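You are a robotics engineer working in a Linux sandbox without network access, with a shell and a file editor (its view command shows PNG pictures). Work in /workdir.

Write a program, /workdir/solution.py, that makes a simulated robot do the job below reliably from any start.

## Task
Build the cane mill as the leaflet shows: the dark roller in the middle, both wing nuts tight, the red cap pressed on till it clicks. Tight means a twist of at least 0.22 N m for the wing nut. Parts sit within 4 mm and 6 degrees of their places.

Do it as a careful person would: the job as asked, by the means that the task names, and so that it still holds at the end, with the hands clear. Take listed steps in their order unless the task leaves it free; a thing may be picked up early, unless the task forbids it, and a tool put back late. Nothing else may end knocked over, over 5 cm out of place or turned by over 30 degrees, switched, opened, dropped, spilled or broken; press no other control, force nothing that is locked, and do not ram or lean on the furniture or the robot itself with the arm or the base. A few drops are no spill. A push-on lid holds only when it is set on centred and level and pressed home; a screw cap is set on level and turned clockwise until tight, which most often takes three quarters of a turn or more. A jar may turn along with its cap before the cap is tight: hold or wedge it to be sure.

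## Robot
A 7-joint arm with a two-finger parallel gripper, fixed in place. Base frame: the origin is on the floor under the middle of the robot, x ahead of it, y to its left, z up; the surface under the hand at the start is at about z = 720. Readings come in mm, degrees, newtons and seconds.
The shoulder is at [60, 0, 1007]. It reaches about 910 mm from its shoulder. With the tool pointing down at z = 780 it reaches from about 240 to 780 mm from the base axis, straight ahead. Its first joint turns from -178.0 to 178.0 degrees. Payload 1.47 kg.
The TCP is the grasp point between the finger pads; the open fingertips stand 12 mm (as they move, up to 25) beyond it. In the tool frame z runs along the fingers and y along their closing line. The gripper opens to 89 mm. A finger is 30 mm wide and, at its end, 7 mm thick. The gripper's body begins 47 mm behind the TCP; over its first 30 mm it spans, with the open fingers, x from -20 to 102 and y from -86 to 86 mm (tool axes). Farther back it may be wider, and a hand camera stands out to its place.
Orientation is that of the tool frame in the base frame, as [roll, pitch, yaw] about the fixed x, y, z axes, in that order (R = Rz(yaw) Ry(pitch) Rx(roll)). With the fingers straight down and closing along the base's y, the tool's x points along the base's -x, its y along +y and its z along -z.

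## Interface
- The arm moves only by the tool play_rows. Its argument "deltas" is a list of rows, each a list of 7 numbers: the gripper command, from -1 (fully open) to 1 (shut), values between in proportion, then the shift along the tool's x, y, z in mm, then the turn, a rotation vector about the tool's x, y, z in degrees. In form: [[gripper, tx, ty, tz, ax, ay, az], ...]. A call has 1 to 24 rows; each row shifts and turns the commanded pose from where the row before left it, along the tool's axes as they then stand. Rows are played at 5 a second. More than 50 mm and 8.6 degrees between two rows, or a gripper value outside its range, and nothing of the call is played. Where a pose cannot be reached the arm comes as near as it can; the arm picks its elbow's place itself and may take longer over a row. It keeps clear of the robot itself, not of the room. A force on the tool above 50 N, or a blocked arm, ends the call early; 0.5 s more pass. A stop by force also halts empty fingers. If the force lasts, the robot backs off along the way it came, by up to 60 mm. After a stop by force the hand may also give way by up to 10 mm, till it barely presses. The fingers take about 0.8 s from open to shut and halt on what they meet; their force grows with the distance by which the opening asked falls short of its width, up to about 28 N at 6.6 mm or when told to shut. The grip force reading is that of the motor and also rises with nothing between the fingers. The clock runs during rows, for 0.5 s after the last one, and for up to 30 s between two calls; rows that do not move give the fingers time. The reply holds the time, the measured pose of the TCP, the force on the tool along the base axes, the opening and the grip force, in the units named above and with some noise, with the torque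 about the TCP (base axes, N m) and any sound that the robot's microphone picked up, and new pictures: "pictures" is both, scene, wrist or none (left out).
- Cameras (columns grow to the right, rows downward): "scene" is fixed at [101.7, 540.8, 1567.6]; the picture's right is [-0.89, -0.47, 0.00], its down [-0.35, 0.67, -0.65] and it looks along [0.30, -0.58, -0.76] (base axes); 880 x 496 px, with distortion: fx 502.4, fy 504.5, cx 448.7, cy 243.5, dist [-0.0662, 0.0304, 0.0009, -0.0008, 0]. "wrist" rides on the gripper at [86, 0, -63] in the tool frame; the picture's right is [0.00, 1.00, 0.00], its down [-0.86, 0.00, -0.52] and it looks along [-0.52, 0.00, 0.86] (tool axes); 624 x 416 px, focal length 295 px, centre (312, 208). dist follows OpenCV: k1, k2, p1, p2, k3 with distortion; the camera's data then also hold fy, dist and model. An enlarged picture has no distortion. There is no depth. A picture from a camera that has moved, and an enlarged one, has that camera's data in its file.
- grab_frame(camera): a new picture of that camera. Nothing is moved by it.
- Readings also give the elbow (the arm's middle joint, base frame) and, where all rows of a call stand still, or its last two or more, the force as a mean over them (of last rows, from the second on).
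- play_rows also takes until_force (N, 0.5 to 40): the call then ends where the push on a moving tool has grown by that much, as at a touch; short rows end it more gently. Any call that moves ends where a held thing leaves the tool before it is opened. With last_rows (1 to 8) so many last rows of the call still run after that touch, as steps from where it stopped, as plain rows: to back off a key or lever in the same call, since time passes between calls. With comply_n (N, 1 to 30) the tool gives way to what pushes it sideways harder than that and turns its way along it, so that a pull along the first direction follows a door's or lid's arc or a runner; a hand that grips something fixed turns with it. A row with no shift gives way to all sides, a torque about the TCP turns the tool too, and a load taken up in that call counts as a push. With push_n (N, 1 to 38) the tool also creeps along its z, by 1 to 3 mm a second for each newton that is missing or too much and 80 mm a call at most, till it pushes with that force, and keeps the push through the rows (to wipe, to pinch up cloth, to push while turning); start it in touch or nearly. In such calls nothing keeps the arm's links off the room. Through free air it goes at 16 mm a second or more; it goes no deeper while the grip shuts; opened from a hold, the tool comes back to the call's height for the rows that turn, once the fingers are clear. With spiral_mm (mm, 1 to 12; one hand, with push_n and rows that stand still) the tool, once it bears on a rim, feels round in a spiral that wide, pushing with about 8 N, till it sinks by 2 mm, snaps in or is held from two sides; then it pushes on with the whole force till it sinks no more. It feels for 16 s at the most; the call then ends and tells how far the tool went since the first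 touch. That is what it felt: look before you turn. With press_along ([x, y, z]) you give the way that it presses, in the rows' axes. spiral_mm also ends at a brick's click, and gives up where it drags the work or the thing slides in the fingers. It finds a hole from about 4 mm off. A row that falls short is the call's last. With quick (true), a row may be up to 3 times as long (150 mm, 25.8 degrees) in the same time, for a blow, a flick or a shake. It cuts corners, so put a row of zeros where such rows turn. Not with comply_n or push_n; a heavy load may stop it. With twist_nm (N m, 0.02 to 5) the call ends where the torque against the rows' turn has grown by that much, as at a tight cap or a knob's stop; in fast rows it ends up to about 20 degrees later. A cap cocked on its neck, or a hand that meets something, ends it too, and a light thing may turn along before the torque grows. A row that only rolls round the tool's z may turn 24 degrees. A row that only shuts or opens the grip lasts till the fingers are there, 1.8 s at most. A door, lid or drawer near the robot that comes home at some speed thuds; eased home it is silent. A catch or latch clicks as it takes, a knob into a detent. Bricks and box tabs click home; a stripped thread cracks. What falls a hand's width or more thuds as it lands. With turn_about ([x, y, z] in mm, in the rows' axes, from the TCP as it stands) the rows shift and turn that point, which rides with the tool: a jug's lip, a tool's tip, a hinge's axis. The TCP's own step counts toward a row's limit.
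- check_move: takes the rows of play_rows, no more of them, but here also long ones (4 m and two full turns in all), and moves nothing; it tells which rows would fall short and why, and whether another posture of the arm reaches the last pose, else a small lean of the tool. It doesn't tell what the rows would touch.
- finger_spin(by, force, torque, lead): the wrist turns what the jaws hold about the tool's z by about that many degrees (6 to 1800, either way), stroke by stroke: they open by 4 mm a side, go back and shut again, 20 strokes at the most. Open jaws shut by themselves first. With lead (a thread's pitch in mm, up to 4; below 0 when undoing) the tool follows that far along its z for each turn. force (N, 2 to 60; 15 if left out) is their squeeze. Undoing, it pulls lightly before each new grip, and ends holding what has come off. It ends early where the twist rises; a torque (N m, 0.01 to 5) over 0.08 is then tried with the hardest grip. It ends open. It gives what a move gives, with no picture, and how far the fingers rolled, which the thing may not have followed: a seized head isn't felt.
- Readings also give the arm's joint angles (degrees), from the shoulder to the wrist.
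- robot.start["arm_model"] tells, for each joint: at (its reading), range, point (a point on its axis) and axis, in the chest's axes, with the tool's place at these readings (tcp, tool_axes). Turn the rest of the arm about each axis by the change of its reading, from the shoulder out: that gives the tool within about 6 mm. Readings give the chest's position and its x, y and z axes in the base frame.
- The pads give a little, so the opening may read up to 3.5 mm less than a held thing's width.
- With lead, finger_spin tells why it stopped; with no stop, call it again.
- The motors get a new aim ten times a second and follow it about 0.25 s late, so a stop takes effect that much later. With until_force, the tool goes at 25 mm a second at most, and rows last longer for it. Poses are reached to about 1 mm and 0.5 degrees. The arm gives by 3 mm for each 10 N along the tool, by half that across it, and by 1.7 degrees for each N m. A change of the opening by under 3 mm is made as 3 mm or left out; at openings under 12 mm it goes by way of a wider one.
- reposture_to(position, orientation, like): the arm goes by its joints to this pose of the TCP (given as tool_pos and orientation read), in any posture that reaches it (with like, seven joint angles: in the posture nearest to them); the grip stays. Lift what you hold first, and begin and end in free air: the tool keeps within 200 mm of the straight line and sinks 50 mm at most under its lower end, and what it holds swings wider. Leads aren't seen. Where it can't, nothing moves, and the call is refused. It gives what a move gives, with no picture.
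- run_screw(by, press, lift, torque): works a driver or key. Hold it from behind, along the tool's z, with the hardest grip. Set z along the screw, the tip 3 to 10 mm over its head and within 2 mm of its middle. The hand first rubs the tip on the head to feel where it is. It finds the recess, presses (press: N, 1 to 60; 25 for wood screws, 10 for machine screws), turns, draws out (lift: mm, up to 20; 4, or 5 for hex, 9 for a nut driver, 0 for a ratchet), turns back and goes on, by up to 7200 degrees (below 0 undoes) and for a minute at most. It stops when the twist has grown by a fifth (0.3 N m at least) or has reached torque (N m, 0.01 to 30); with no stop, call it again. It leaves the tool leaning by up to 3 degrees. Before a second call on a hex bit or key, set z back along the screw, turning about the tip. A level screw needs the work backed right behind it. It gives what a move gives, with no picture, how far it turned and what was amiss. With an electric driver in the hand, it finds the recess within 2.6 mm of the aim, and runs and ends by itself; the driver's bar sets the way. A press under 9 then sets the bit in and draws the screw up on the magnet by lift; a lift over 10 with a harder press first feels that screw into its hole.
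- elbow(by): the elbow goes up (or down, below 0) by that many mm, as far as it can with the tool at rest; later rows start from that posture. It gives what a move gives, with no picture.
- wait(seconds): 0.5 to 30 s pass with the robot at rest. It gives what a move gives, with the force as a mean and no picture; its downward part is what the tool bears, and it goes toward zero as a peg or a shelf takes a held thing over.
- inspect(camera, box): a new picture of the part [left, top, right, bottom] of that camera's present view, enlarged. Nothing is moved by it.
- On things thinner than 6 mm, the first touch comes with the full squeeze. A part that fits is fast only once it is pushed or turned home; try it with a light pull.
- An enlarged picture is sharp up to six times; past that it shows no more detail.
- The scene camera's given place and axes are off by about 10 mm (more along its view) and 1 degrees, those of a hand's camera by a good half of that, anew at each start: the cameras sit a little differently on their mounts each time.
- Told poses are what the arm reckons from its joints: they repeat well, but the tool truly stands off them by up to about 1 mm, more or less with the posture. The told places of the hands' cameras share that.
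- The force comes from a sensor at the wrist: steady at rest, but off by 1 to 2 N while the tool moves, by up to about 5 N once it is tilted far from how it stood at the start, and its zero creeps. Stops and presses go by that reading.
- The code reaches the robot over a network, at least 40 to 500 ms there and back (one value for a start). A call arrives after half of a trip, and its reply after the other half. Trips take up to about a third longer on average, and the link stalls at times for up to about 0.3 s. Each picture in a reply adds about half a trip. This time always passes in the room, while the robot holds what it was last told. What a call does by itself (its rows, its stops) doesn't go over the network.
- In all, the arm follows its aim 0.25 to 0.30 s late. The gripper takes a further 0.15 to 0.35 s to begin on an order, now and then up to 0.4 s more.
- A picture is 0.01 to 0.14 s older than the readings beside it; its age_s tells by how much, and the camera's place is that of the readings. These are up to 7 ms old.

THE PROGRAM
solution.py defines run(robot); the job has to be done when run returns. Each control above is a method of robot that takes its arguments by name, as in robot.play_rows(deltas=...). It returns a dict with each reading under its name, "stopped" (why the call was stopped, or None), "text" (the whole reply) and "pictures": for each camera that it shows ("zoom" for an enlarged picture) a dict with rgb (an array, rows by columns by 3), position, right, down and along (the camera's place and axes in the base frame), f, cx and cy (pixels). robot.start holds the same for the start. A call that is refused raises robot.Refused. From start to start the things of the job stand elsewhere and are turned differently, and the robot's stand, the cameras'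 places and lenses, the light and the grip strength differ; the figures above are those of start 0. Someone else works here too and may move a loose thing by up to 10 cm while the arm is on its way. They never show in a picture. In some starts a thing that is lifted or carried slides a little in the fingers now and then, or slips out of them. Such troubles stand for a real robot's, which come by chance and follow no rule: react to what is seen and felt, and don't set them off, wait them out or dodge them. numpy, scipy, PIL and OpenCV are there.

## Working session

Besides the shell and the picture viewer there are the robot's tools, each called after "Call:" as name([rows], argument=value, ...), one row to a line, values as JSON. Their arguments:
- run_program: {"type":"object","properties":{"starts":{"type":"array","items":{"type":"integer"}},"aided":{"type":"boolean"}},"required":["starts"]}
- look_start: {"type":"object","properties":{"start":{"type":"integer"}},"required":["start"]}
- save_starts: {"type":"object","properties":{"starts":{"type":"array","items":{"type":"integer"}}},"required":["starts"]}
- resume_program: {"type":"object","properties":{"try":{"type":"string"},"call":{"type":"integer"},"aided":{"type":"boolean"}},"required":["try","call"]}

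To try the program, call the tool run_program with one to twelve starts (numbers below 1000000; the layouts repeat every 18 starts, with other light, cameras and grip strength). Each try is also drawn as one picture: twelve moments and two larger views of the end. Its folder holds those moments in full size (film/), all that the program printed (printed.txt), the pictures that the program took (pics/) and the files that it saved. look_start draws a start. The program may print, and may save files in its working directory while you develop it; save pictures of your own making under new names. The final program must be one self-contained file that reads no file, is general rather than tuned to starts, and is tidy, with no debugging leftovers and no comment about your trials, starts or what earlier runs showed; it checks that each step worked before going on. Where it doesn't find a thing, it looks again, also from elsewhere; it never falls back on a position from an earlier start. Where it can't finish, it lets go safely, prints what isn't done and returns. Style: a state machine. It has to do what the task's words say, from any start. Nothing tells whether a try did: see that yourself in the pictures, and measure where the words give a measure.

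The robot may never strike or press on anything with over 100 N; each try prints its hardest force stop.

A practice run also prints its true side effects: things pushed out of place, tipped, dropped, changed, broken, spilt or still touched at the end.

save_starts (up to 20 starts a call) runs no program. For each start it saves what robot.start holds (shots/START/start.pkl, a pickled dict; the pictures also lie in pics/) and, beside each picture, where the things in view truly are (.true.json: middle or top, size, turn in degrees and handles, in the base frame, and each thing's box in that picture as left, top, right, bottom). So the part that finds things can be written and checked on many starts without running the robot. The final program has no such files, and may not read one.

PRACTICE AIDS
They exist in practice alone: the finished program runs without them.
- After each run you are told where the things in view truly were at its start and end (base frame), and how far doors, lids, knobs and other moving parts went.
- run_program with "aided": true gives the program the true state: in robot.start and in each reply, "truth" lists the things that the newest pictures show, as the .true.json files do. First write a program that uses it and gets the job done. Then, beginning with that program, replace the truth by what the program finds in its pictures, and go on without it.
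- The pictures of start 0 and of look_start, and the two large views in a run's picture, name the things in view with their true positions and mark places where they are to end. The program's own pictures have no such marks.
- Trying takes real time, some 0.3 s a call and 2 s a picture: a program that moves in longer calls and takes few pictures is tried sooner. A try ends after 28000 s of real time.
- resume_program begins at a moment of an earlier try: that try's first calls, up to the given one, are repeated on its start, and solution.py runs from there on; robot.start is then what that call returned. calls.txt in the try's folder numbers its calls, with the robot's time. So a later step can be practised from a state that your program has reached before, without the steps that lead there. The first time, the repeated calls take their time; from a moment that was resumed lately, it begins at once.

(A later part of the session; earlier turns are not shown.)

```bash
cd /workdir/dev; ls; wc -l src/*; cat exp/harness.py
```

```text
build.py
caltest.py
dbuild.py
drops.pkl
droptest.py
droptest2.py
droptest3.py
droptest4.py
ed.py
exp
f.sh
findtest.py
he0.pkl
lib.py
m.py
mini.py
mont.py
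orth.py
plantest.py
presses.py
searchtest.py
seats.sh
shapefit.py
showv.py
src
stocktest.py
survey
tk.py
v.sh
views0.pkl
views1.pkl
   261 src/10_geometry.py
   100 src/20_shapes.py
   134 src/25_kinds.py
   216 src/30_vision.py
   360 src/35_finding.py
   202 src/40_arm.py
   334 src/45_planning.py
   586 src/50_job.py
  2193 total
# ---- dev harness
MAX_TROUBLE=4
import re,pickle,time,base64,traceback
np.set_printoptions(precision=1,suppress=True,linewidth=200)
KINDS={k.name:k for k in (MILL,SHEET,*LOOSE_KINDS)}
class H: n=0; job=None; f=None; t0=0; quiet=0; before=None; sups=None
def log(*a):
    H.f.write(re.sub(r'(?<=[^ ]) +',' ',' '.join(f'{x:.2f}' if isinstance(x,float) else str(x) for x in a)).replace('[ ','[').replace(' ]',']').replace("'",'').replace('until_force','uf')+'\n'); H.f.flush()
class Spy:
    def __init__(s,r): s._r=r; s.start=r.start; s.Refused=r.Refused
    def __getattr__(s,name):
        f=getattr(s._r,name)
        def g(**k):
            H.n+=1
            try: r=f(**k)
            except s.Refused as e: log(H.n,name,'REFUSED',e); raise
            if name in('inspect','grab_frame'): return r
            if name=='check_move': return r
            if r['stopped']: H.stops.write(f'{H.n} {r["stopped"]}\n'); H.stops.flush()
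            o={a:b for a,b in k.items() if a not in('deltas','position','orientation','like')}
            extra=''
            if 'deltas' in k:
                d=np.array(k['deltas']); extra=f'{len(d)}r z{d[:,3].sum():.0f}'
            j=H.job; rel=''
            if j is not None and j.mill is not None and j.grasp is not None:
                R=Rotation.from_euler("xyz", r["orientation"], degrees=True).as_matrix()
                P=inverse(j.mill.pose)@pose(r['tool_pos'],R)@j.grasp; rel=f'part {P[:3,3]} yaw {heading(P[:3,0]):.1f} tilt {angle_between(P[:3,2],UP):.1f}'
            else: rel=f"at {np.array(r['tool_pos'])}"
            if j is not None and 'deltas' in k and not r['stopped'] and 'push_n' not in k:
                A=j.arm.aim
                for x in k['deltas']: A=A@pose(x[1:4],turn(x[4:]))
                rel+=f" e{np.array(r['tool_pos'])-A[:3,3]}"
            T=[l for l in r['text'].split('\n') if l and not any(l.startswith(x) for x in('clock','tool_pos','orientation','contact_force','wrist_torque','width','grip_force','joint angles','elbow','chest','truth','joints allow','mean force'))]
            T=[re.sub(r'; the commanded pose.*','',l).replace('the force on the tool changed by as much as was asked','touch').replace('stopped in row ','@').replace('the tool went since the first touch','went') for l in T]
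            log(f'  {H.n} t{r["clock"]:.0f}',name.replace('play_rows','rows'),extra,o or '','->',rel,'F',np.array(r.get('mean force',r['contact_force'])),'Mz %.2f'%r['wrist_torque'][2],'w',r['width'],' | '.join(T)[:330])
            return r
        return g
def overlay(view,items,name):
    im=view.rgb.copy()
    for sh,T,col,others in items:
        p,d=view.outline(sh,T,others,most=3000)
        for u in view.project(apply(T,p)): cv2.circle(im,(int(round(u[0]*16)),int(round(u[1]*16))),9,col,-1,cv2.LINE_AA,4)
    cv2.imwrite(f'ov_{H.n:04d}_{name}.jpg',im[...,::-1],[cv2.IMWRITE_JPEG_QUALITY,92])
_fit=fit_pose
def fit_pose(views,shape,T,spread,others=(),*a,**k):
    P,s=_fit(views,shape,T,spread,others,*a,**k)
    name=next((k.name for k in KINDS.values() if k.shape is shape),'x').replace(' ','_')
    if H.sups is not None: H.sups.append((name,s))
    if not H.quiet:
        R=views[0].tool[:3,:3]; T=H.before if H.before is not None else T; H.before=None
        log(f'  {H.n} fit {name} s {s:.2f} d(tool) {R.T@(apply(P,shape.middle)-apply(T,shape.middle))} rot {R.T@turn_of(P[:3,:3]@T[:3,:3].T)}')
        overlay(views[-1],[(shape,P,(0,255,0),others)],name)
    return P,s
def hinted(name,f):
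    m=getattr(Job,name)
    def g(s,*a,**k):
        H.before=f(s,*a)
        return m(s,*a,**k)
    setattr(Job,name,g)
hinted('refit',lambda s,t,*a:t.pose); hinted('check',lambda s:s.goal); hinted('refit_grasp',lambda s:s.held); hinted('on_shaft',lambda s:pose((*s.goal[:2,3],TABLE+32.3),s.goal[:3,:3]))
_fm=Job.moved
def moved(s,views,near=None):
    H.quiet+=1; H.sups=[]
    r=_fm(s,views,near); H.quiet-=1
    if H.sups: log(f'  {H.n} review',' '.join(f'{n[:4]}{v:.2f}' for n,v in sorted(H.sups,key=lambda x:x[1])[:3]),'moved',[(t.kind.name,t.middle) for t in r])
    H.sups=None
    return r
Job.moved=moved
_rate=Finder.rate
def rate(s,*a,**k):
    r=_rate(s,*a,**k); H.rated+=r; return r
Finder.rate=rate; H.rated=[]
_fmi=Job.take_stock
def take_stock(s,views,near=None):
    old=list(s.world.things); H.rated=[]; r=_fmi(s,views,near); new=[t for t in s.world.things if t not in old]; sc={id(t):x for x,t in H.rated}
    log('  found',[f'{t.kind.name} {t.middle}@{t.tilt:.0f} s{sc[id(t)]:.2f}' for t in new] if len(new)<6 else f'{len(new)} min {min(sc[id(t)] for t in new):.2f}','missing',[k.name for k in s.world.missing()],'leads',[p.round() for p in s.leads])
    if len(views)<10: pickle.dump(dict(snap=snapshot(s),near=near,new=[s.world.things.index(t) for t in new],views=pack(views)),open(f'search{H.n}.pkl','wb'))
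    return r
Job.take_stock=take_stock
def lean(T): return angle_between(T[:3,2],-UP)
def pack(v): return [dict(rgb=cv2.imencode('.png',x.rgb)[1],f=x.f,centre=x.centre,tool=x.tool,opening=x.opening) for x in v]
def quiet(f):
    def g(*a,**k):
        H.quiet+=1
        try: return f(*a,**k)
        finally: H.quiet-=1
    return g
Finder.find=quiet(Finder.find); calibrate=quiet(calibrate); find_leaflet=quiet(find_leaflet)
_sweep=Job.sweep
def sweep(s):
    v=_sweep(s)
    pickle.dump(pack(v),open(f'sweep{s.sweeps}.pkl','wb'))
    return v
Job.sweep=sweep
def snapshot(j):
    w=j.world
    return dict(things=[(t.kind.name,t.pose,t.built_in) for t in w.things],built=[w.things.index(t) for t in j.built],table=w.table,hue=j.hue,he=j.arm.hand_eye,n=H.n,sweeps=j.sweeps,jaws=j.arm.jaws,
                start={k:(v if k!='pictures' else {'wrist':{**v['wrist'],'rgb':np.zeros((416,624,0),np.uint8)}}) for k,v in j.arm.robot.start.items() if k in('arm_model','chest position','pictures')})
def restore(j,d):
    w=j.world; w.things=[Thing(KINDS[n],T,b) for n,T,b in d['things']]; j.built=[w.things[i] for i in d['built']]
    w.table=d['table']; j.hue=d['hue']; j.arm.hand_eye=d['he']; H.n=d['n']; j.sweeps=d['sweeps']; j.mill=w.all(MILL)[0]; j.arm.jaws=d['jaws']
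def traced(name):
    f=getattr(Job,name)
    def g(s):
        if name=='choose':
            pickle.dump(snapshot(s),open(f'snap_{H.n}.pkl','wb'))
            if len(s.built)>=STOP_AT: return State.DONE
        log(f'{H.n} [{time.time()-H.t0:.0f}s] {name.upper()}',s.steps[min(len(s.built),len(s.steps)-1)].name)
        try: r=f(s)
        except Trouble as e:
            log(f'{H.n} TROUBLE in {name}:',e)
            if len(s.troubles)>=MAX_TROUBLE: raise SystemError(str(e))
            raise
        if name=='survey':
            log('  he',s.arm.hand_eye[:3,3]-NOMINAL_HAND_EYE[:3,3],'mill',s.mill.pose[:3,3],heading(s.mill.pose[:3,0]))
        if name=='choose' and r is State.LOCATE:
            p=s.plan; h=p.hold
            log(f'  plan {p.thing.kind.name} {p.thing.middle}@{p.thing.tilt:.0f} build={s.building} g{p.thing.kind.grips.index(h.grip)} hc{h.cost:.1f} c{p.cost:.1f} lean {lean(p.pick):.0f}/{lean(p.drop):.0f} spin {polar_of(p.pick)[5]:.0f}/{polar_of(p.drop)[5]:.0f} to {p.drop[:3,3]}')
        return r
    setattr(Job,name,g)
for st in State:
    if hasattr(Job,st.name.lower()): traced(st.name.lower())
_print=print
def print(*a): pass
def run(robot):
    H.f=open('log.txt','w'); H.stops=open('stops.txt','w'); H.t0=time.time(); cv2.setNumThreads(1)
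    spy=Spy(robot); d=pickle.loads(base64.b64decode(RESUME)) if RESUME else None
    if d: spy.start={**robot.start,**d['start']}
    j=H.job=Job(spy)
    if d: restore(j,d)
    try:
        if 'EXPERIMENT' in globals(): EXPERIMENT(j)
        else: j.run(State.CHOOSE if d else State.SURVEY)
    except Exception as e:
        log(traceback.format_exc() if not isinstance(e,Trouble) else ''); _print('ENDED',repr(e))
    _print(f'built {len(j.built)} calls {H.n} real {time.time()-H.t0:.0f}s cpu {time.process_time():.0f}s')
```

```bash
cd /workdir/dev; cat src/50_job.py
```

```text
# --------------------------------------------------------------------------------------
# The job
# --------------------------------------------------------------------------------------

NUT_TORQUE = 0.30       # N m; well over the 0.22 that counts as tight
THREAD_PITCH = 1.25
GIVE = 0.6              # mm by which the arm yields to a newton along the tool
PATIENCE = 16           # new attempts at one step before the job is given up
TILES = ((0, 0, 324, 216), (300, 0, 624, 216), (0, 150, 324, 366), (300, 150, 624, 366))
NEAR_TILES = ((0, 50, 324, 266), (300, 50, 624, 266))


class State(enum.Enum):
    SURVEY = enum.auto()        # look over the whole table
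    SEARCH = enum.auto()        # look closely round a place where a missing thing may be
    CHOOSE = enum.auto()        # plan the next move of a part
    LOCATE = enum.auto()        # look at it again from over it
    PICK = enum.auto()
    SLIDE = enum.auto()         # along the table, out of a tight place
    SET_DOWN = enum.auto()      # on the table, to be taken again in a better way
    SEAT = enum.auto()          # in the mill
    THREAD = enum.auto()        # start a nut on its stud
    TIGHTEN = enum.auto()
    TWIST = enum.auto()         # ease a bush that binds into its seat
    PRESS = enum.auto()
    CHECK = enum.auto()
    RECOVER = enum.auto()
    LAY_DOWN = enum.auto()      # get rid of a part that is badly held
    DONE = enum.auto()


class Job:
    """Builds the mill. Each state is a method that returns the next state or raises Trouble."""

    def __init__(self, robot):
        self.arm = Arm(robot)
        self.world = World(self.arm.kinematics)
        self.steps, self.built = leaflet_steps(), []
        self.hue = self.mill = None
        self.plan, self.building = None, False
        self.goal = None        # where the plan's part is to end
        self.grasp = None       # the held part's pose in the tool's frame
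        self.grip_opening = 0.0
        self.leads, self.searched, self.surveyed, self.sweeps = [], [], False, 0
        self.troubles, self.attempts = [], 0    # in the present step: the states that failed, the plans made
        self.twists = 0

    def run(self, state=State.SURVEY):
        while state is not State.DONE:
            try:
                state = getattr(self, state.name.lower())()
            except (Trouble, ValueError) as trouble:
                print(f"{self.step.name}: {trouble}")
                self.troubles.append(state)
                state = State.RECOVER if len(self.troubles) < PATIENCE + 4 else State.DONE
        left = [step.name for step in self.steps[len(self.built):]]
        print("Not done: " + ", ".join(left) if left else "The mill is built.")

    @property
    def step(self):
        return self.steps[len(self.built)]

    @property
    def part(self):
        return self.plan.thing

    @property
    def held(self):
        """The held part's pose."""
        return self.arm.tool @ self.grasp

    @property
    def holding(self):
        return self.grasp is not None and abs(self.arm.opening - self.grip_opening) < 2.2

    @property
    def overlap(self):
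        """How far the held part could slide down before it leaves the fingers."""
        tips = heights((finger_shape(self.plan.hold.grip.width), self.arm.tool))[0]
        return float(np.clip(heights((self.part.kind.shape, self.held))[1] - tips, 13, 32))

    def bodies(self, *left_out):
        return [t.body for t in self.world.without(*left_out)]

    # ---- moving about

    def go(self, goal, **options):
        stopped = self.arm.move(goal, **options)
        if stopped or self.arm.miss(goal)[0] > 6:
            raise Trouble(f"a move did not arrive ({stopped})")

    def go_high(self, goal, joints=None):
        stopped = self.arm.reposture(goal, joints)
        if stopped:
            raise Trouble(f"a move over the table was stopped ({stopped})")

    def way_up(self, tool, rise, near=None):
        thing = self.part if self.grasp is not None else None
        load = thing and (thing.kind.shape, self.grasp)
        for margin in (1.0, 0.0):
            way = self.world.way_up(tool, rise, self.world.without(thing), load, near, margin)
            if way:
                return way
        raise Trouble("there is no free way for the arm")

    def rise(self, by):
        """Straight up by so much at least, gently at first, and on to a pose over everything."""
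        aim = self.arm.aim
        way, clear = self.way_up(aim, by, self.arm.joints), shifted(aim, UP * min(by, 30))
        stopped = self.arm.follow(between(aim, clear, 10) + between(clear, way.corner)
                                  + between(way.corner, way.top))
        if stopped:
            raise Trouble(f"the way up was stopped ({stopped})")

    def get_clear(self):
        """Up over everything, from wherever the tool is. Returns whether it got there."""
        arm, level = self.arm, self.world.ceiling() + 20
        try:
            self.rise(HOVER * (arm.aim[2, 3] < level))
            return True
        except Trouble:
            return not arm.move(shifted(arm.aim, UP * max(0, level - arm.aim[2, 3])), step=10, until_force=10)

    def come_over(self, tool, height, rise):
        """From over everything to some height over a pose."""
        way, goal = self.way_up(tool, rise), shifted(tool, UP * height)
        self.go_high(way.top, way.joints)
        stopped = self.arm.follow(between(way.top, way.corner) + between(way.corner, goal), rest=2)
        if stopped or self.arm.miss(goal)[0] > 6:
            raise Trouble(f"the way down did not arrive ({stopped})")

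    # ---- looking

    def sweep(self):
        """Views of the whole table, from other places each time."""
        views, aside = [], wrap(9 * self.sweeps, 28)
        stations = [((azimuth + aside, 500, 1150, 33), (None, *TILES)) for azimuth in (-56, -28, 0, 28, 56)]
        stations += [((azimuth + aside, 380, 1100, 8), NEAR_TILES) for azimuth in (48, 16, -16, -48)]
        self.sweeps += 1
        self.arm.set_jaws(FULL_OPENING)
        for station, windows in stations:
            self.go_high(polar_pose(*station, 0, 0))
            views += [self.arm.look(window) for window in windows]
        return views

    def find_mill(self, views):
        """Find the base, and from close views of it, how the camera sits on the hand."""
        arm, self.hue = self.arm, table_hue(views)
        finder = Finder(views, self.hue)
        found = finder.find(MILL, 1, MILL.rests)
        if not found:
            raise Trouble("the mill's base was not found")
        mill = found[0]
        close = best_views(views, BASE, mill.pose, most=3)
        azimuth, radius = polar_of(mill.pose)[:2]
        for z, *attitude in ((260, 0, 0, -125), (200, 0, 0, -40), (260, 15, 12, 40), (200, 0, 0, 110)):
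            self.go_high(polar_pose(azimuth, radius - 20, TABLE + 260, *attitude))
            self.go(shifted(arm.aim, UP * (z - 260)), rest=1)
            close += [arm.look_at(apply(mill.pose, BASE.corners)),
                      arm.look_at(apply(mill.pose, [(SLOT_X, 0, 40), (0, 70, 44), (0, -70, 44)]))]
        self.go(shifted(arm.aim, UP * 60))
        hand_eye, mill.pose, support = calibrate(close, mill.pose)
        if support < 0.55:
            raise Trouble("the mill's base was not seen clearly")
        for view in views:
            view.hand_eye = arm.hand_eye = hand_eye
        self.mill, self.world.table = mill, finder.table
        self.world.things = [mill, find_leaflet([v for v in views if v.f < 1.2 * views[0].f], mill)]

    def forget(self, *things):
        """These things are no longer known; the search for them begins where they were."""
        self.world.things = self.world.without(*things)
        self.leads += [thing.middle for thing in things]

    def moved(self, views, near=None):
        """The loose things (round a point) that the views should show and do not."""
        gone = []
        for thing in self.world.movable():
            if near is None or np.linalg.norm((thing.middle - near)[:2]) < 190:
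                others = self.bodies(thing)
                showing = best_views(views, *thing.body, others, most=2, least=0.7)
                if showing and fit_pose(showing, *thing.body, (2, 2, 0, 0, 0, 2), others, reach=3)[1] < 0.4:
                    gone.append(thing)
        return gone

    def take_stock(self, views, near=None):
        """Find what is missing in new views, and say where to go on."""
        world = self.world
        self.forget(*self.moved(views, near))
        finder = Finder(views, self.hue, world.things, world.table)
        world.things = finder.known
        for kind in world.missing():
            as_laid_out = near is None and not self.built and kind not in (KINGS, PALES)
            seats = [self.goal] if self.building and kind is self.step.kind else []
            finder.find(kind, kind.count - len(world.all(kind)), kind.rests[:1] if as_laid_out else kind.rests,
                        near, seats, least=0.66 if near is None else 0.58)
        self.leads += [thing.middle for thing in finder.doubtful if not finder.clashes(thing)][:4]
        self.leads += [point for kind in world.missing() for point in finder.blobs(kind, finder.on_table, 2)]
        self.leads = [p for p in self.leads if all(np.linalg.norm((p - q)[:2]) > 45 for q in self.searched)]
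        if world.missing() and self.leads and len(self.searched) < (7 if self.surveyed else 3):
            return State.SEARCH
        if world.missing() and not self.surveyed:
            return State.SURVEY
        self.leads, self.searched, self.surveyed = [], [], False
        return State.CHOOSE

    def refit(self, thing, views):
        """Correct a loose thing's pose from close views, the last of which has to show it."""
        shape, others = thing.kind.shape, self.bodies(thing)
        turns = np.arange(-5, 6) * 110 / shape.radius if thing.kind.period or thing.tilt % 175 > 5 else (0,)
        T = search_pose(views[-1:], shape, thing.settled(), 6, 1.0, turns, others)
        fits = [fit_pose(views, shape, T, (2, 2, 0.2, 0.2, 0.2, 4), others)]
        for lift in (0, 6, 12) if fits[0][1] < 0.8 else ():     # it may be perched on something
            start = shifted(T, unit(views[-1].camera[:3, 3] - thing.middle) * lift)
            perched, support = fit_pose(views, shape, start, (3, 3, 3, 4, 4, 4), others, reach=3)
            fits.append((perched, support - 0.05))
        T = max(fits, key=lambda fit: fit[1])[0]
        if shape in SHAFTS:
            T = search_pose(views, SHAFTS[shape], T, 1, 0.5, range(-45, 45, 3), others, axis=T[:3, 2])
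        T, support = fit_pose(views[-1:], shape, T, (0.5, 0.5, 0, 0, 0, 0.3), others)
        if support < 0.45:
            raise Trouble(f"the {thing.kind.name} is not where it was")
        change, thing.pose = T @ inverse(thing.pose), T
        return change

    def refit_grasp(self):
        """Look how the part lies between the fingers, where it may have slid or swung."""
        shape, grip, others = self.part.kind.shape, self.plan.hold.grip, self.bodies(self.part)
        views = [self.arm.look_at(apply(self.held, shape.corners), 12)]
        tool = views[0].tool
        T, across = tool @ self.grasp, tool[:3, 1]
        aside, at = unit(np.cross(across, -UP)), apply(T, grip.at)
        down, swings = np.cross(aside, across), np.arange(-4, 5) * min(5, 120 / shape.radius)
        if shape is STRAINER:       # seen edge on, it does not tell a swing
            swings = (0,)
        slips = np.array(list(itertools.product(np.arange(-1, self.overlap), swings)))
        poses = [shifted(turned(T, across * angle, at), down * d) for d, angle in slips]
        T = best_of(views, shape, T, poses, 1.0, others, np.sqrt(np.abs(slips)) @ (0.02, 0.03))[1]
        T, support = fit_pose(views, shape, T, (0.3, 1, 0.3, 0.3, 0.5, 3 if grip.round else 0.5), others,
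                              axes=np.c_[aside, across, down], about=at)
        if support < 0.4:
            raise Trouble(f"the {self.part.kind.name} was not seen in the hand")
        self.grasp = inverse(tool) @ T
        self.grasp[1, 3] -= apply(self.grasp, grip.at)[1]       # the pads centre it
        self.part.pose = self.held

    def on_shaft(self):
        """Look at the roller under the held part. Returns the part's place on the roller as that stands."""
        goal = self.goal
        roller = min((t for t in self.built if t.kind in (KINGS, PALES)),
                     key=lambda t: np.linalg.norm(t.pose[:2, 3] - goal[:2, 3]))
        shape, upright = roller.kind.shape, pose((*goal[:2, 3], roller.pose[2, 3]), goal[:3, :3])
        top, others = SHAFTS[shape], self.bodies(roller)
        views = [self.arm.look_at(apply(upright, shape.solids[3].corners), 12)]
        T = search_pose(views, top, upright, 3.5, 0.5, np.arange(-45, 45, 3), others)
        T, support = fit_pose(views, top, T, (1.5, 1.5, 0.3, 0, 0, 5), others, reach=0.7)
        if support < 0.3:
            raise Trouble(f"the {roller.kind.name}'s shaft was not seen")
        spin = wrap(heading(T[:3, 0]) - heading(goal[:3, 0]), 90) * bool(self.part.kind.period)
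        return pose((*T[:2, 3], goal[2, 3]), turn(UP * spin) @ goal[:3, :3])

    # ---- handling the held part

    def height(self):
        """How far the held part is over its goal."""
        return self.held[2, 3] - self.goal[2, 3]

    def carry_to(self, T, height, **options):
        self.go(shifted(T, UP * height) @ inverse(self.grasp), **options)

    def lower(self, place, entries, force, down_to=0.0):
        """Move the held part down over a place, slowly where it may meet something, till it is resisted."""
        levels, end = [self.height()], down_to or -GIVE * force - 1
        while levels[-1] > end:
            near = levels[-1] < 6 or any(-2.5 < levels[-1] - entry < 6 for entry in entries)
            levels.append(max(levels[-1] - (np.clip(force / 3, 1, 2) if near else 5), end))
        path = [shifted(place, UP * z) @ inverse(self.grasp) for z in levels[1:]]
        self.arm.follow(path, rest=2, until_force=force)
        if not self.holding:
            raise Trouble(f"the {self.part.kind.name} left the hand")

    def insert(self, place, entries, down_to, enough):
        """Bring the held part down to some height over a place, feeling for the way where it catches."""
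        arm = self.arm
        for attempt in range(len(entries) + 3):
            self.lower(place, entries, 6, down_to)
            stuck = self.height()
            if stuck > max(enough, down_to + 2.5):
                self.lower(place, entries, 9, down_to)
            if self.height() < enough:
                return
            down = (arm.aim[:3, :3].T @ -UP).tolist()
            if self.height() > stuck - 2.5 and self.part.kind in (GEARS, CRANKS) and attempt:
                arm.follow([turned(arm.aim, UP * a, place[:3, 3]) for a in (2, 4, 6, 4, 2, 0, -2, -4, -6, -4, -2, 0)],
                           push_n=6, press_along=down)
            if self.height() > stuck - 2.5:
                arm.follow([], rest=5, push_n=9, spiral_mm=2.5, press_along=down)
                aside = (self.held[:3, 3] - place[:3, 3]) * (1, 1, 0)
                if np.linalg.norm(aside) > 5:
                    break
                if self.height() < stuck - 2:
                    place = shifted(place, aside)
        if self.height() > enough:
            raise Trouble(f"the {self.part.kind.name} did not go in")

    def let_go(self):
        self.part.pose, self.grasp = self.held, None
        self.arm.set_jaws(max(self.plan.hold.grip.width, self.arm.opening) + 7)

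    def screw(self, degrees, lead=THREAD_PITCH, pace=12.0, **options):
        """Turn the tool clockwise about the stud, sinking by lead for each full turn."""
        angles = np.linspace(0, degrees, int(np.ceil(abs(degrees) / pace)) + 1)[1:]
        return self.arm.follow([shifted(turned(self.arm.aim, -UP * a, self.goal[:3, 3]), -UP * lead * a / 360)
                                for a in angles], **options)

    # ---- states

    def survey(self):
        views = self.sweep()
        if self.mill is None:
            self.find_mill(views)
        self.leads, self.surveyed = [], True
        return self.take_stock(views)

    def search(self):
        point = np.r_[self.leads.pop(0)[:2], TABLE + 20]
        self.searched.append(point)
        ring, views = point + np.c_[circle(SEARCH_RADIUS, sides=8), np.zeros(8)], []
        self.arm.set_jaws(FULL_OPENING)
        for out, left in ((10, -26), (-22, 0), (10, 26)):
            self.go_high(self.world.vantage(point, out + 8 * (len(self.troubles) % 3 - 1), left))
            views += [self.arm.look(), self.arm.look_at(ring, 0)]
        return self.take_stock(views, point)

    def choose(self):
        if len(self.built) == len(self.steps) or self.attempts > PATIENCE:
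            return State.DONE
        self.plan, self.attempts, self.twists = None, self.attempts + 1, 0
        if not self.world.loose(self.step.kind):
            raise Trouble(f"no {self.step.kind.name} was found")
        self.plan, self.building = self.world.plan_for(self.step, self.mill.pose @ self.step.place)
        self.goal = shifted(self.plan.drop @ inverse(self.plan.hold.tool), -UP * self.step.release * self.building)
        return State.LOCATE

    def locate(self):
        arm, world, plan, part = self.arm, self.world, self.plan, self.part
        corners, middle = apply(part.pose, part.kind.shape.corners), part.middle
        if arm.jaws < FULL_OPENING:
            arm.set_jaws(FULL_OPENING)
        self.go_high(world.vantage(middle, -12, 14 * (-1) ** self.attempts))
        views = [arm.look(), arm.look_at(corners, 20)]
        self.forget(*self.moved(views, middle))
        if self.leads:
            return State.SEARCH
        self.come_over(plan.pick, HOVER, HOVER)
        change = self.refit(part, [views[1], arm.look_at(corners)])
        plan.pick = change @ plan.pick
        if np.linalg.norm(part.middle - middle) + np.linalg.norm(turn_of(change[:3, :3])) / 2 > 3:
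            source = plan.pick @ inverse(plan.hold.tool)
            pick = world.best_pose(part.kind, plan.hold, source[None], world.without(part), (8, 4), HOVER)
            if not pick or not plan.hold.grip.lifts:
                self.rise(0)
                return State.CHOOSE
            plan.opening = pick[2]
        return State.PICK

    def pick(self):
        arm, plan, grip = self.arm, self.plan, self.plan.hold.grip
        self.world.failed_holds.append(plan.hold)
        arm.set_jaws(plan.opening)
        self.go(shifted(plan.pick, UP * HOVER))
        if arm.move(plan.pick, step=8, rest=1, until_force=8) and arm.miss(plan.pick)[0] > 2.5:
            raise Trouble(f"the fingers met something on their way to the {self.part.kind.name}")
        at = apply(inverse(arm.tool) @ plan.pick @ inverse(plan.hold.tool), grip.at) * (1, 0, 1)
        arm.set_jaws(0)
        if not -min(5, grip.width / 2) < arm.opening - grip.width < 2:
            arm.set_jaws(plan.opening)
            raise Trouble(f"the {self.part.kind.name} is not between the fingers")
        R = plan.hold.tool[:3, :3].T
        self.grasp, self.grip_opening = pose(at - R @ grip.at, R), arm.opening
        self.world.failed_holds.pop()
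        if self.building and self.part.kind is NUTS and np.linalg.norm((self.held - self.goal)[:2, 3]) < 4:
            return State.TIGHTEN        # it is on its stud already
        if not grip.lifts:
            return State.SLIDE
        self.rise(HOVER)
        return State.SEAT if self.building else State.SET_DOWN

    def slide(self):
        self.go(shifted(self.arm.aim, (self.plan.drop - self.arm.aim)[:3, 3] * (1, 1, 0)), step=5, until_force=10)
        self.let_go()
        self.rise(HOVER)
        return State.CHOOSE

    def set_down(self):
        self.come_over(self.plan.drop, self.overlap + 7, HOVER)
        self.refit_grasp()
        self.carry_to(self.goal, 8)
        self.lower(self.goal, (), 3)
        self.let_go()
        if not self.get_clear():
            raise Trouble("the way up was stopped")
        if self.part.tilt < 5:
            self.part.pose = resting(self.part.kind.shape, self.goal[:3, :3], *self.part.middle[:2])
            return State.CHOOSE
        self.forget(self.part)          # it may have rolled or tipped
        return State.SEARCH

    def seat(self):
        step = self.step
        hover = step.entries[0] - step.release + self.overlap + 7
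        self.come_over(self.plan.drop, hover, hover)
        self.refit_grasp()
        if step.kind is NUTS:
            return State.THREAD
        first = self.on_shaft() if step.caught else self.goal
        self.carry_to(first, step.entries[0] + 7)
        if step.caught:
            self.insert(first, step.entries, step.caught, step.caught + 3)
            self.carry_to(self.goal, step.caught, step=1, rest=1)
        self.arm.clicked = False
        self.insert(self.goal, step.entries, step.release, step.pressed or 3)
        binds = step.kind is BUSHES and self.height() > step.release + 1
        self.let_go()
        return State.TWIST if binds else State.PRESS if step.pressed else State.CHECK

    def thread(self):
        arm, entry = self.arm, self.step.entries[0]
        self.screw(-155 - arm.joints[6], lead=0)
        self.goal = pose(self.goal[:3, 3], yaw=heading(self.held[:3, 0]))
        self.carry_to(self.goal, entry + 7)
        self.lower(self.goal, (entry - 2,), 4)
        if not entry - 6 < self.height() < entry + 1:
            raise Trouble("the wing nut did not meet its stud")
        arm.move(shifted(arm.aim, -UP * 2), rest=2)
        if self.screw(270, pace=8, twist_nm=0.12, rest=2):
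            self.screw(-155 - arm.joints[6])
            raise Trouble("the wing nut jammed on its stud")
        level = arm.tool[2, 3]
        easy = shifted(arm.aim, UP * (level - arm.aim[2, 3]))
        arm.move(shifted(easy, UP * 3.5), step=1.5, rest=3)
        if arm.tool[2, 3] > level + 1.8:
            raise Trouble("the wing nut did not take the thread")
        arm.move(easy, step=1.5)
        return State.TIGHTEN

    def tighten(self):
        """Half turns of the wrist till the nut bears, then small ones till it is tight."""
        arm, idle = self.arm, 0.0
        for _ in range(24):
            if arm.joints[6] > 25:
                arm.set_jaws(54)
                self.screw(-180, lead=0, rest=2)
                idle = arm.twist
                arm.set_jaws(0)
            if not self.holding:
                raise Trouble("the wings are not between the fingers")
            bears = self.screw(115 - arm.joints[6], twist_nm=0.1, rest=2)
            for _ in range(14 if bears else 0):
                self.screw(1.5, rest=3)
                if arm.twist - idle > NUT_TORQUE:
                    if self.height() > 5.5:
                        raise Trouble("the wing nut jammed on its stud")
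                    self.goal = pose(self.goal[:3, 3], yaw=heading(self.held[:3, 0]))
                    self.let_go()
                    return State.CHECK
        raise Trouble("the wing nut does not get tight")

    def twist(self):
        """Take the bush by the top of its flange, and turn it under a light push till it slips home."""
        arm, bush, axis = self.arm, self.part, self.goal[:3, 3]
        width, others = BUSHES.grips[0].width, self.world.without(bush)
        self.twists += 1

        def over(place, angle=0.0):
            return pose((*axis[:2], place[2, 3] + 16 + fingertip(width)), turn(UP * angle) @ self.plan.drop[:3, :3])

        def has_room(angle):
            return self.world.crowding(over(self.goal, angle), (width, width + 7), (BUSH, self.goal), others) is not None

        self.go(shifted(over(bush.pose), UP * 11), step=15)
        arm.set_jaws(width + 7)
        arm.move(over(bush.pose), step=3, rest=1, until_force=4)
        arm.set_jaws(0)
        self.grasp, self.grip_opening = inverse(arm.tool) @ bush.pose, arm.opening
        sides = [itertools.takewhile(has_room, angles) for angles in (range(-3, -40, -3), range(6, 40, 3))]
        for last, angle in itertools.pairwise(itertools.chain((0, 0, 3), *sides)):
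            level, turning = self.height(), turned(arm.aim, UP * (angle - last), arm.aim[:3, 3])
            if (level < 2.5 or arm.opening < width - 5
                    or arm.follow(between(arm.aim, turning, turn_step=3), rest=2, push_n=5)):
                break
            if self.height() < level - 1:
                arm.follow([], rest=6, push_n=5)
        self.let_go()
        return State.PRESS

    def press(self):
        """Press the part home with the fingertips, which also tells how deep it sits."""
        arm, kind = self.arm, self.part.kind
        opening = 0.0 if kind in (STRAINERS, KINGS, PALES, CAPS) else 18.0      # astride a shaft or a stud
        top = kind.shape.corners[np.hypot(*kind.shape.corners[:, :2].T) < 25, 2].max()
        home = pose(self.goal[:3, 3] + UP * (top + fingertip(opening)), arm.aim[:3, :3])
        self.go(shifted(home, UP * (max(self.part.pose[2, 3] - self.goal[2, 3], 0) + 6)), step=15)
        arm.set_jaws(opening)
        arm.move(shifted(home, -UP * 3), step=2, rest=2, until_force=3)

        def is_home():
            return arm.clicked if kind is CAPS else arm.tool[2, 3] - home[2, 3] < 1.2

        if kind is BUSHES and not is_home() and self.twists < 3:
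            self.part.pose = shifted(self.goal, UP * (arm.tool[2, 3] - home[2, 3]))
            return State.TWIST
        for force in (12, 19, 25, 31, 35, 38, 38) if self.step.pressed else (15,):
            if not is_home():
                arm.follow([], rest=10, push_n=force, comply_n=2)
        for _ in range(5 if self.step.pressed else 0):      # on up to the arm's own limit
            if is_home() or arm.move(shifted(arm.aim, -UP * 2), step=1, rest=5):
                break
        pressed = arm.clicked if kind is CAPS else arm.tool[2, 3] - home[2, 3] < 2.8
        arm.move(shifted(arm.aim, UP * (25 + GIVE * abs(arm.force[2]))), step=5, rest=2)
        if not pressed:
            raise Trouble(f"the {kind.name} could not be pressed home")
        return State.CHECK

    def check(self):
        """See that the part has stayed in its place."""
        arm, part, place = self.arm, self.part, self.goal
        shape, others, part.pose = part.kind.shape, self.bodies(part), place
        self.rise(self.step.entries[0] + 15)
        corners, levels = apply(place, shape.corners), np.arange(-12, 25)
        views = [arm.look_at(corners, 20)]
        arm.move(arm.aim @ pose(Y * np.copysign(60, (SHOULDER - arm.aim[:3, 3]) @ arm.aim[:3, 1])), rest=2)
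        views.append(arm.look_at(corners, 20))
        T = best_of(views, shape, place, [shifted(place, UP * z) for z in levels], 1.5, others,
                    0.02 * np.sqrt(np.abs(levels)))[1]
        T, support = fit_pose(views, shape, T, (1, 1, 1, 1.5, 1.5, 3), others, reach=3, about=T[:3, 3])
        off = T[:3, 3] - place[:3, 3]
        if support < 0.45 or np.hypot(*off[:2]) > 4 or not -7 < off[2] < 4:
            raise Trouble(f"the {part.kind.name} is not in its place")
        part.built_in = True
        self.built.append(part)
        self.plan, self.building, self.troubles, self.attempts = None, False, [], 0
        self.world.failed_holds = []
        return State.CHOOSE

    def recover(self):
        """Go on with a part that is still well held, or else free the hand and look for the part."""
        arm, failed, patient = self.arm, self.troubles[-1], len(self.troubles) < PATIENCE
        if self.grasp is not None:
            arm.follow([], rest=4)      # fingers that have lost their part take a moment to shut
            if self.holding and failed in (State.SEAT, State.THREAD) and self.troubles.count(failed) % 3 and patient:
                self.rise(self.step.entries[0] + 20)
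                return State.SEAT
            guided = (self.building and np.linalg.norm((self.held - self.goal)[:2, 3]) < 4
                      and self.height() < self.step.entries[0] - 1)
            borne = failed in (State.TIGHTEN, State.TWIST) or not self.holding and (
                guided or heights((self.part.kind.shape, self.held))[0] < TABLE + 12)
            if arm.opening > 2 and not borne and failed is not State.LAY_DOWN:
                return State.LAY_DOWN
            self.let_go()
            if guided and failed is State.SEAT and patient:
                return State.PRESS
        if failed is State.CHOOSE:
            self.forget(*self.world.loose(self.step.kind))
        elif self.plan and self.part in self.world.things:
            self.forget(self.part)
        self.plan = None
        self.get_clear()
        if not patient or self.troubles.count(State.CHOOSE) > 3:
            return State.DONE
        return State.SEARCH if self.leads else State.SURVEY

    def lay_down(self):
        arm, spots = self.arm, self.world.free_spots(self.part)
        if spots and self.get_clear():
            arm.reposture(polar_pose(*polar_of(pose(spots[0]))[:2], *polar_of(arm.aim)[2:]))
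        arm.move(shifted(arm.aim, UP * (TABLE - arm.aim[2, 3])), step=5, until_force=4)
        self.let_go()
        self.forget(self.part)
        self.plan = None
        self.get_clear()
        return State.SEARCH if len(self.troubles) < PATIENCE else State.DONE


def run(robot):
    Job(robot).run()
```

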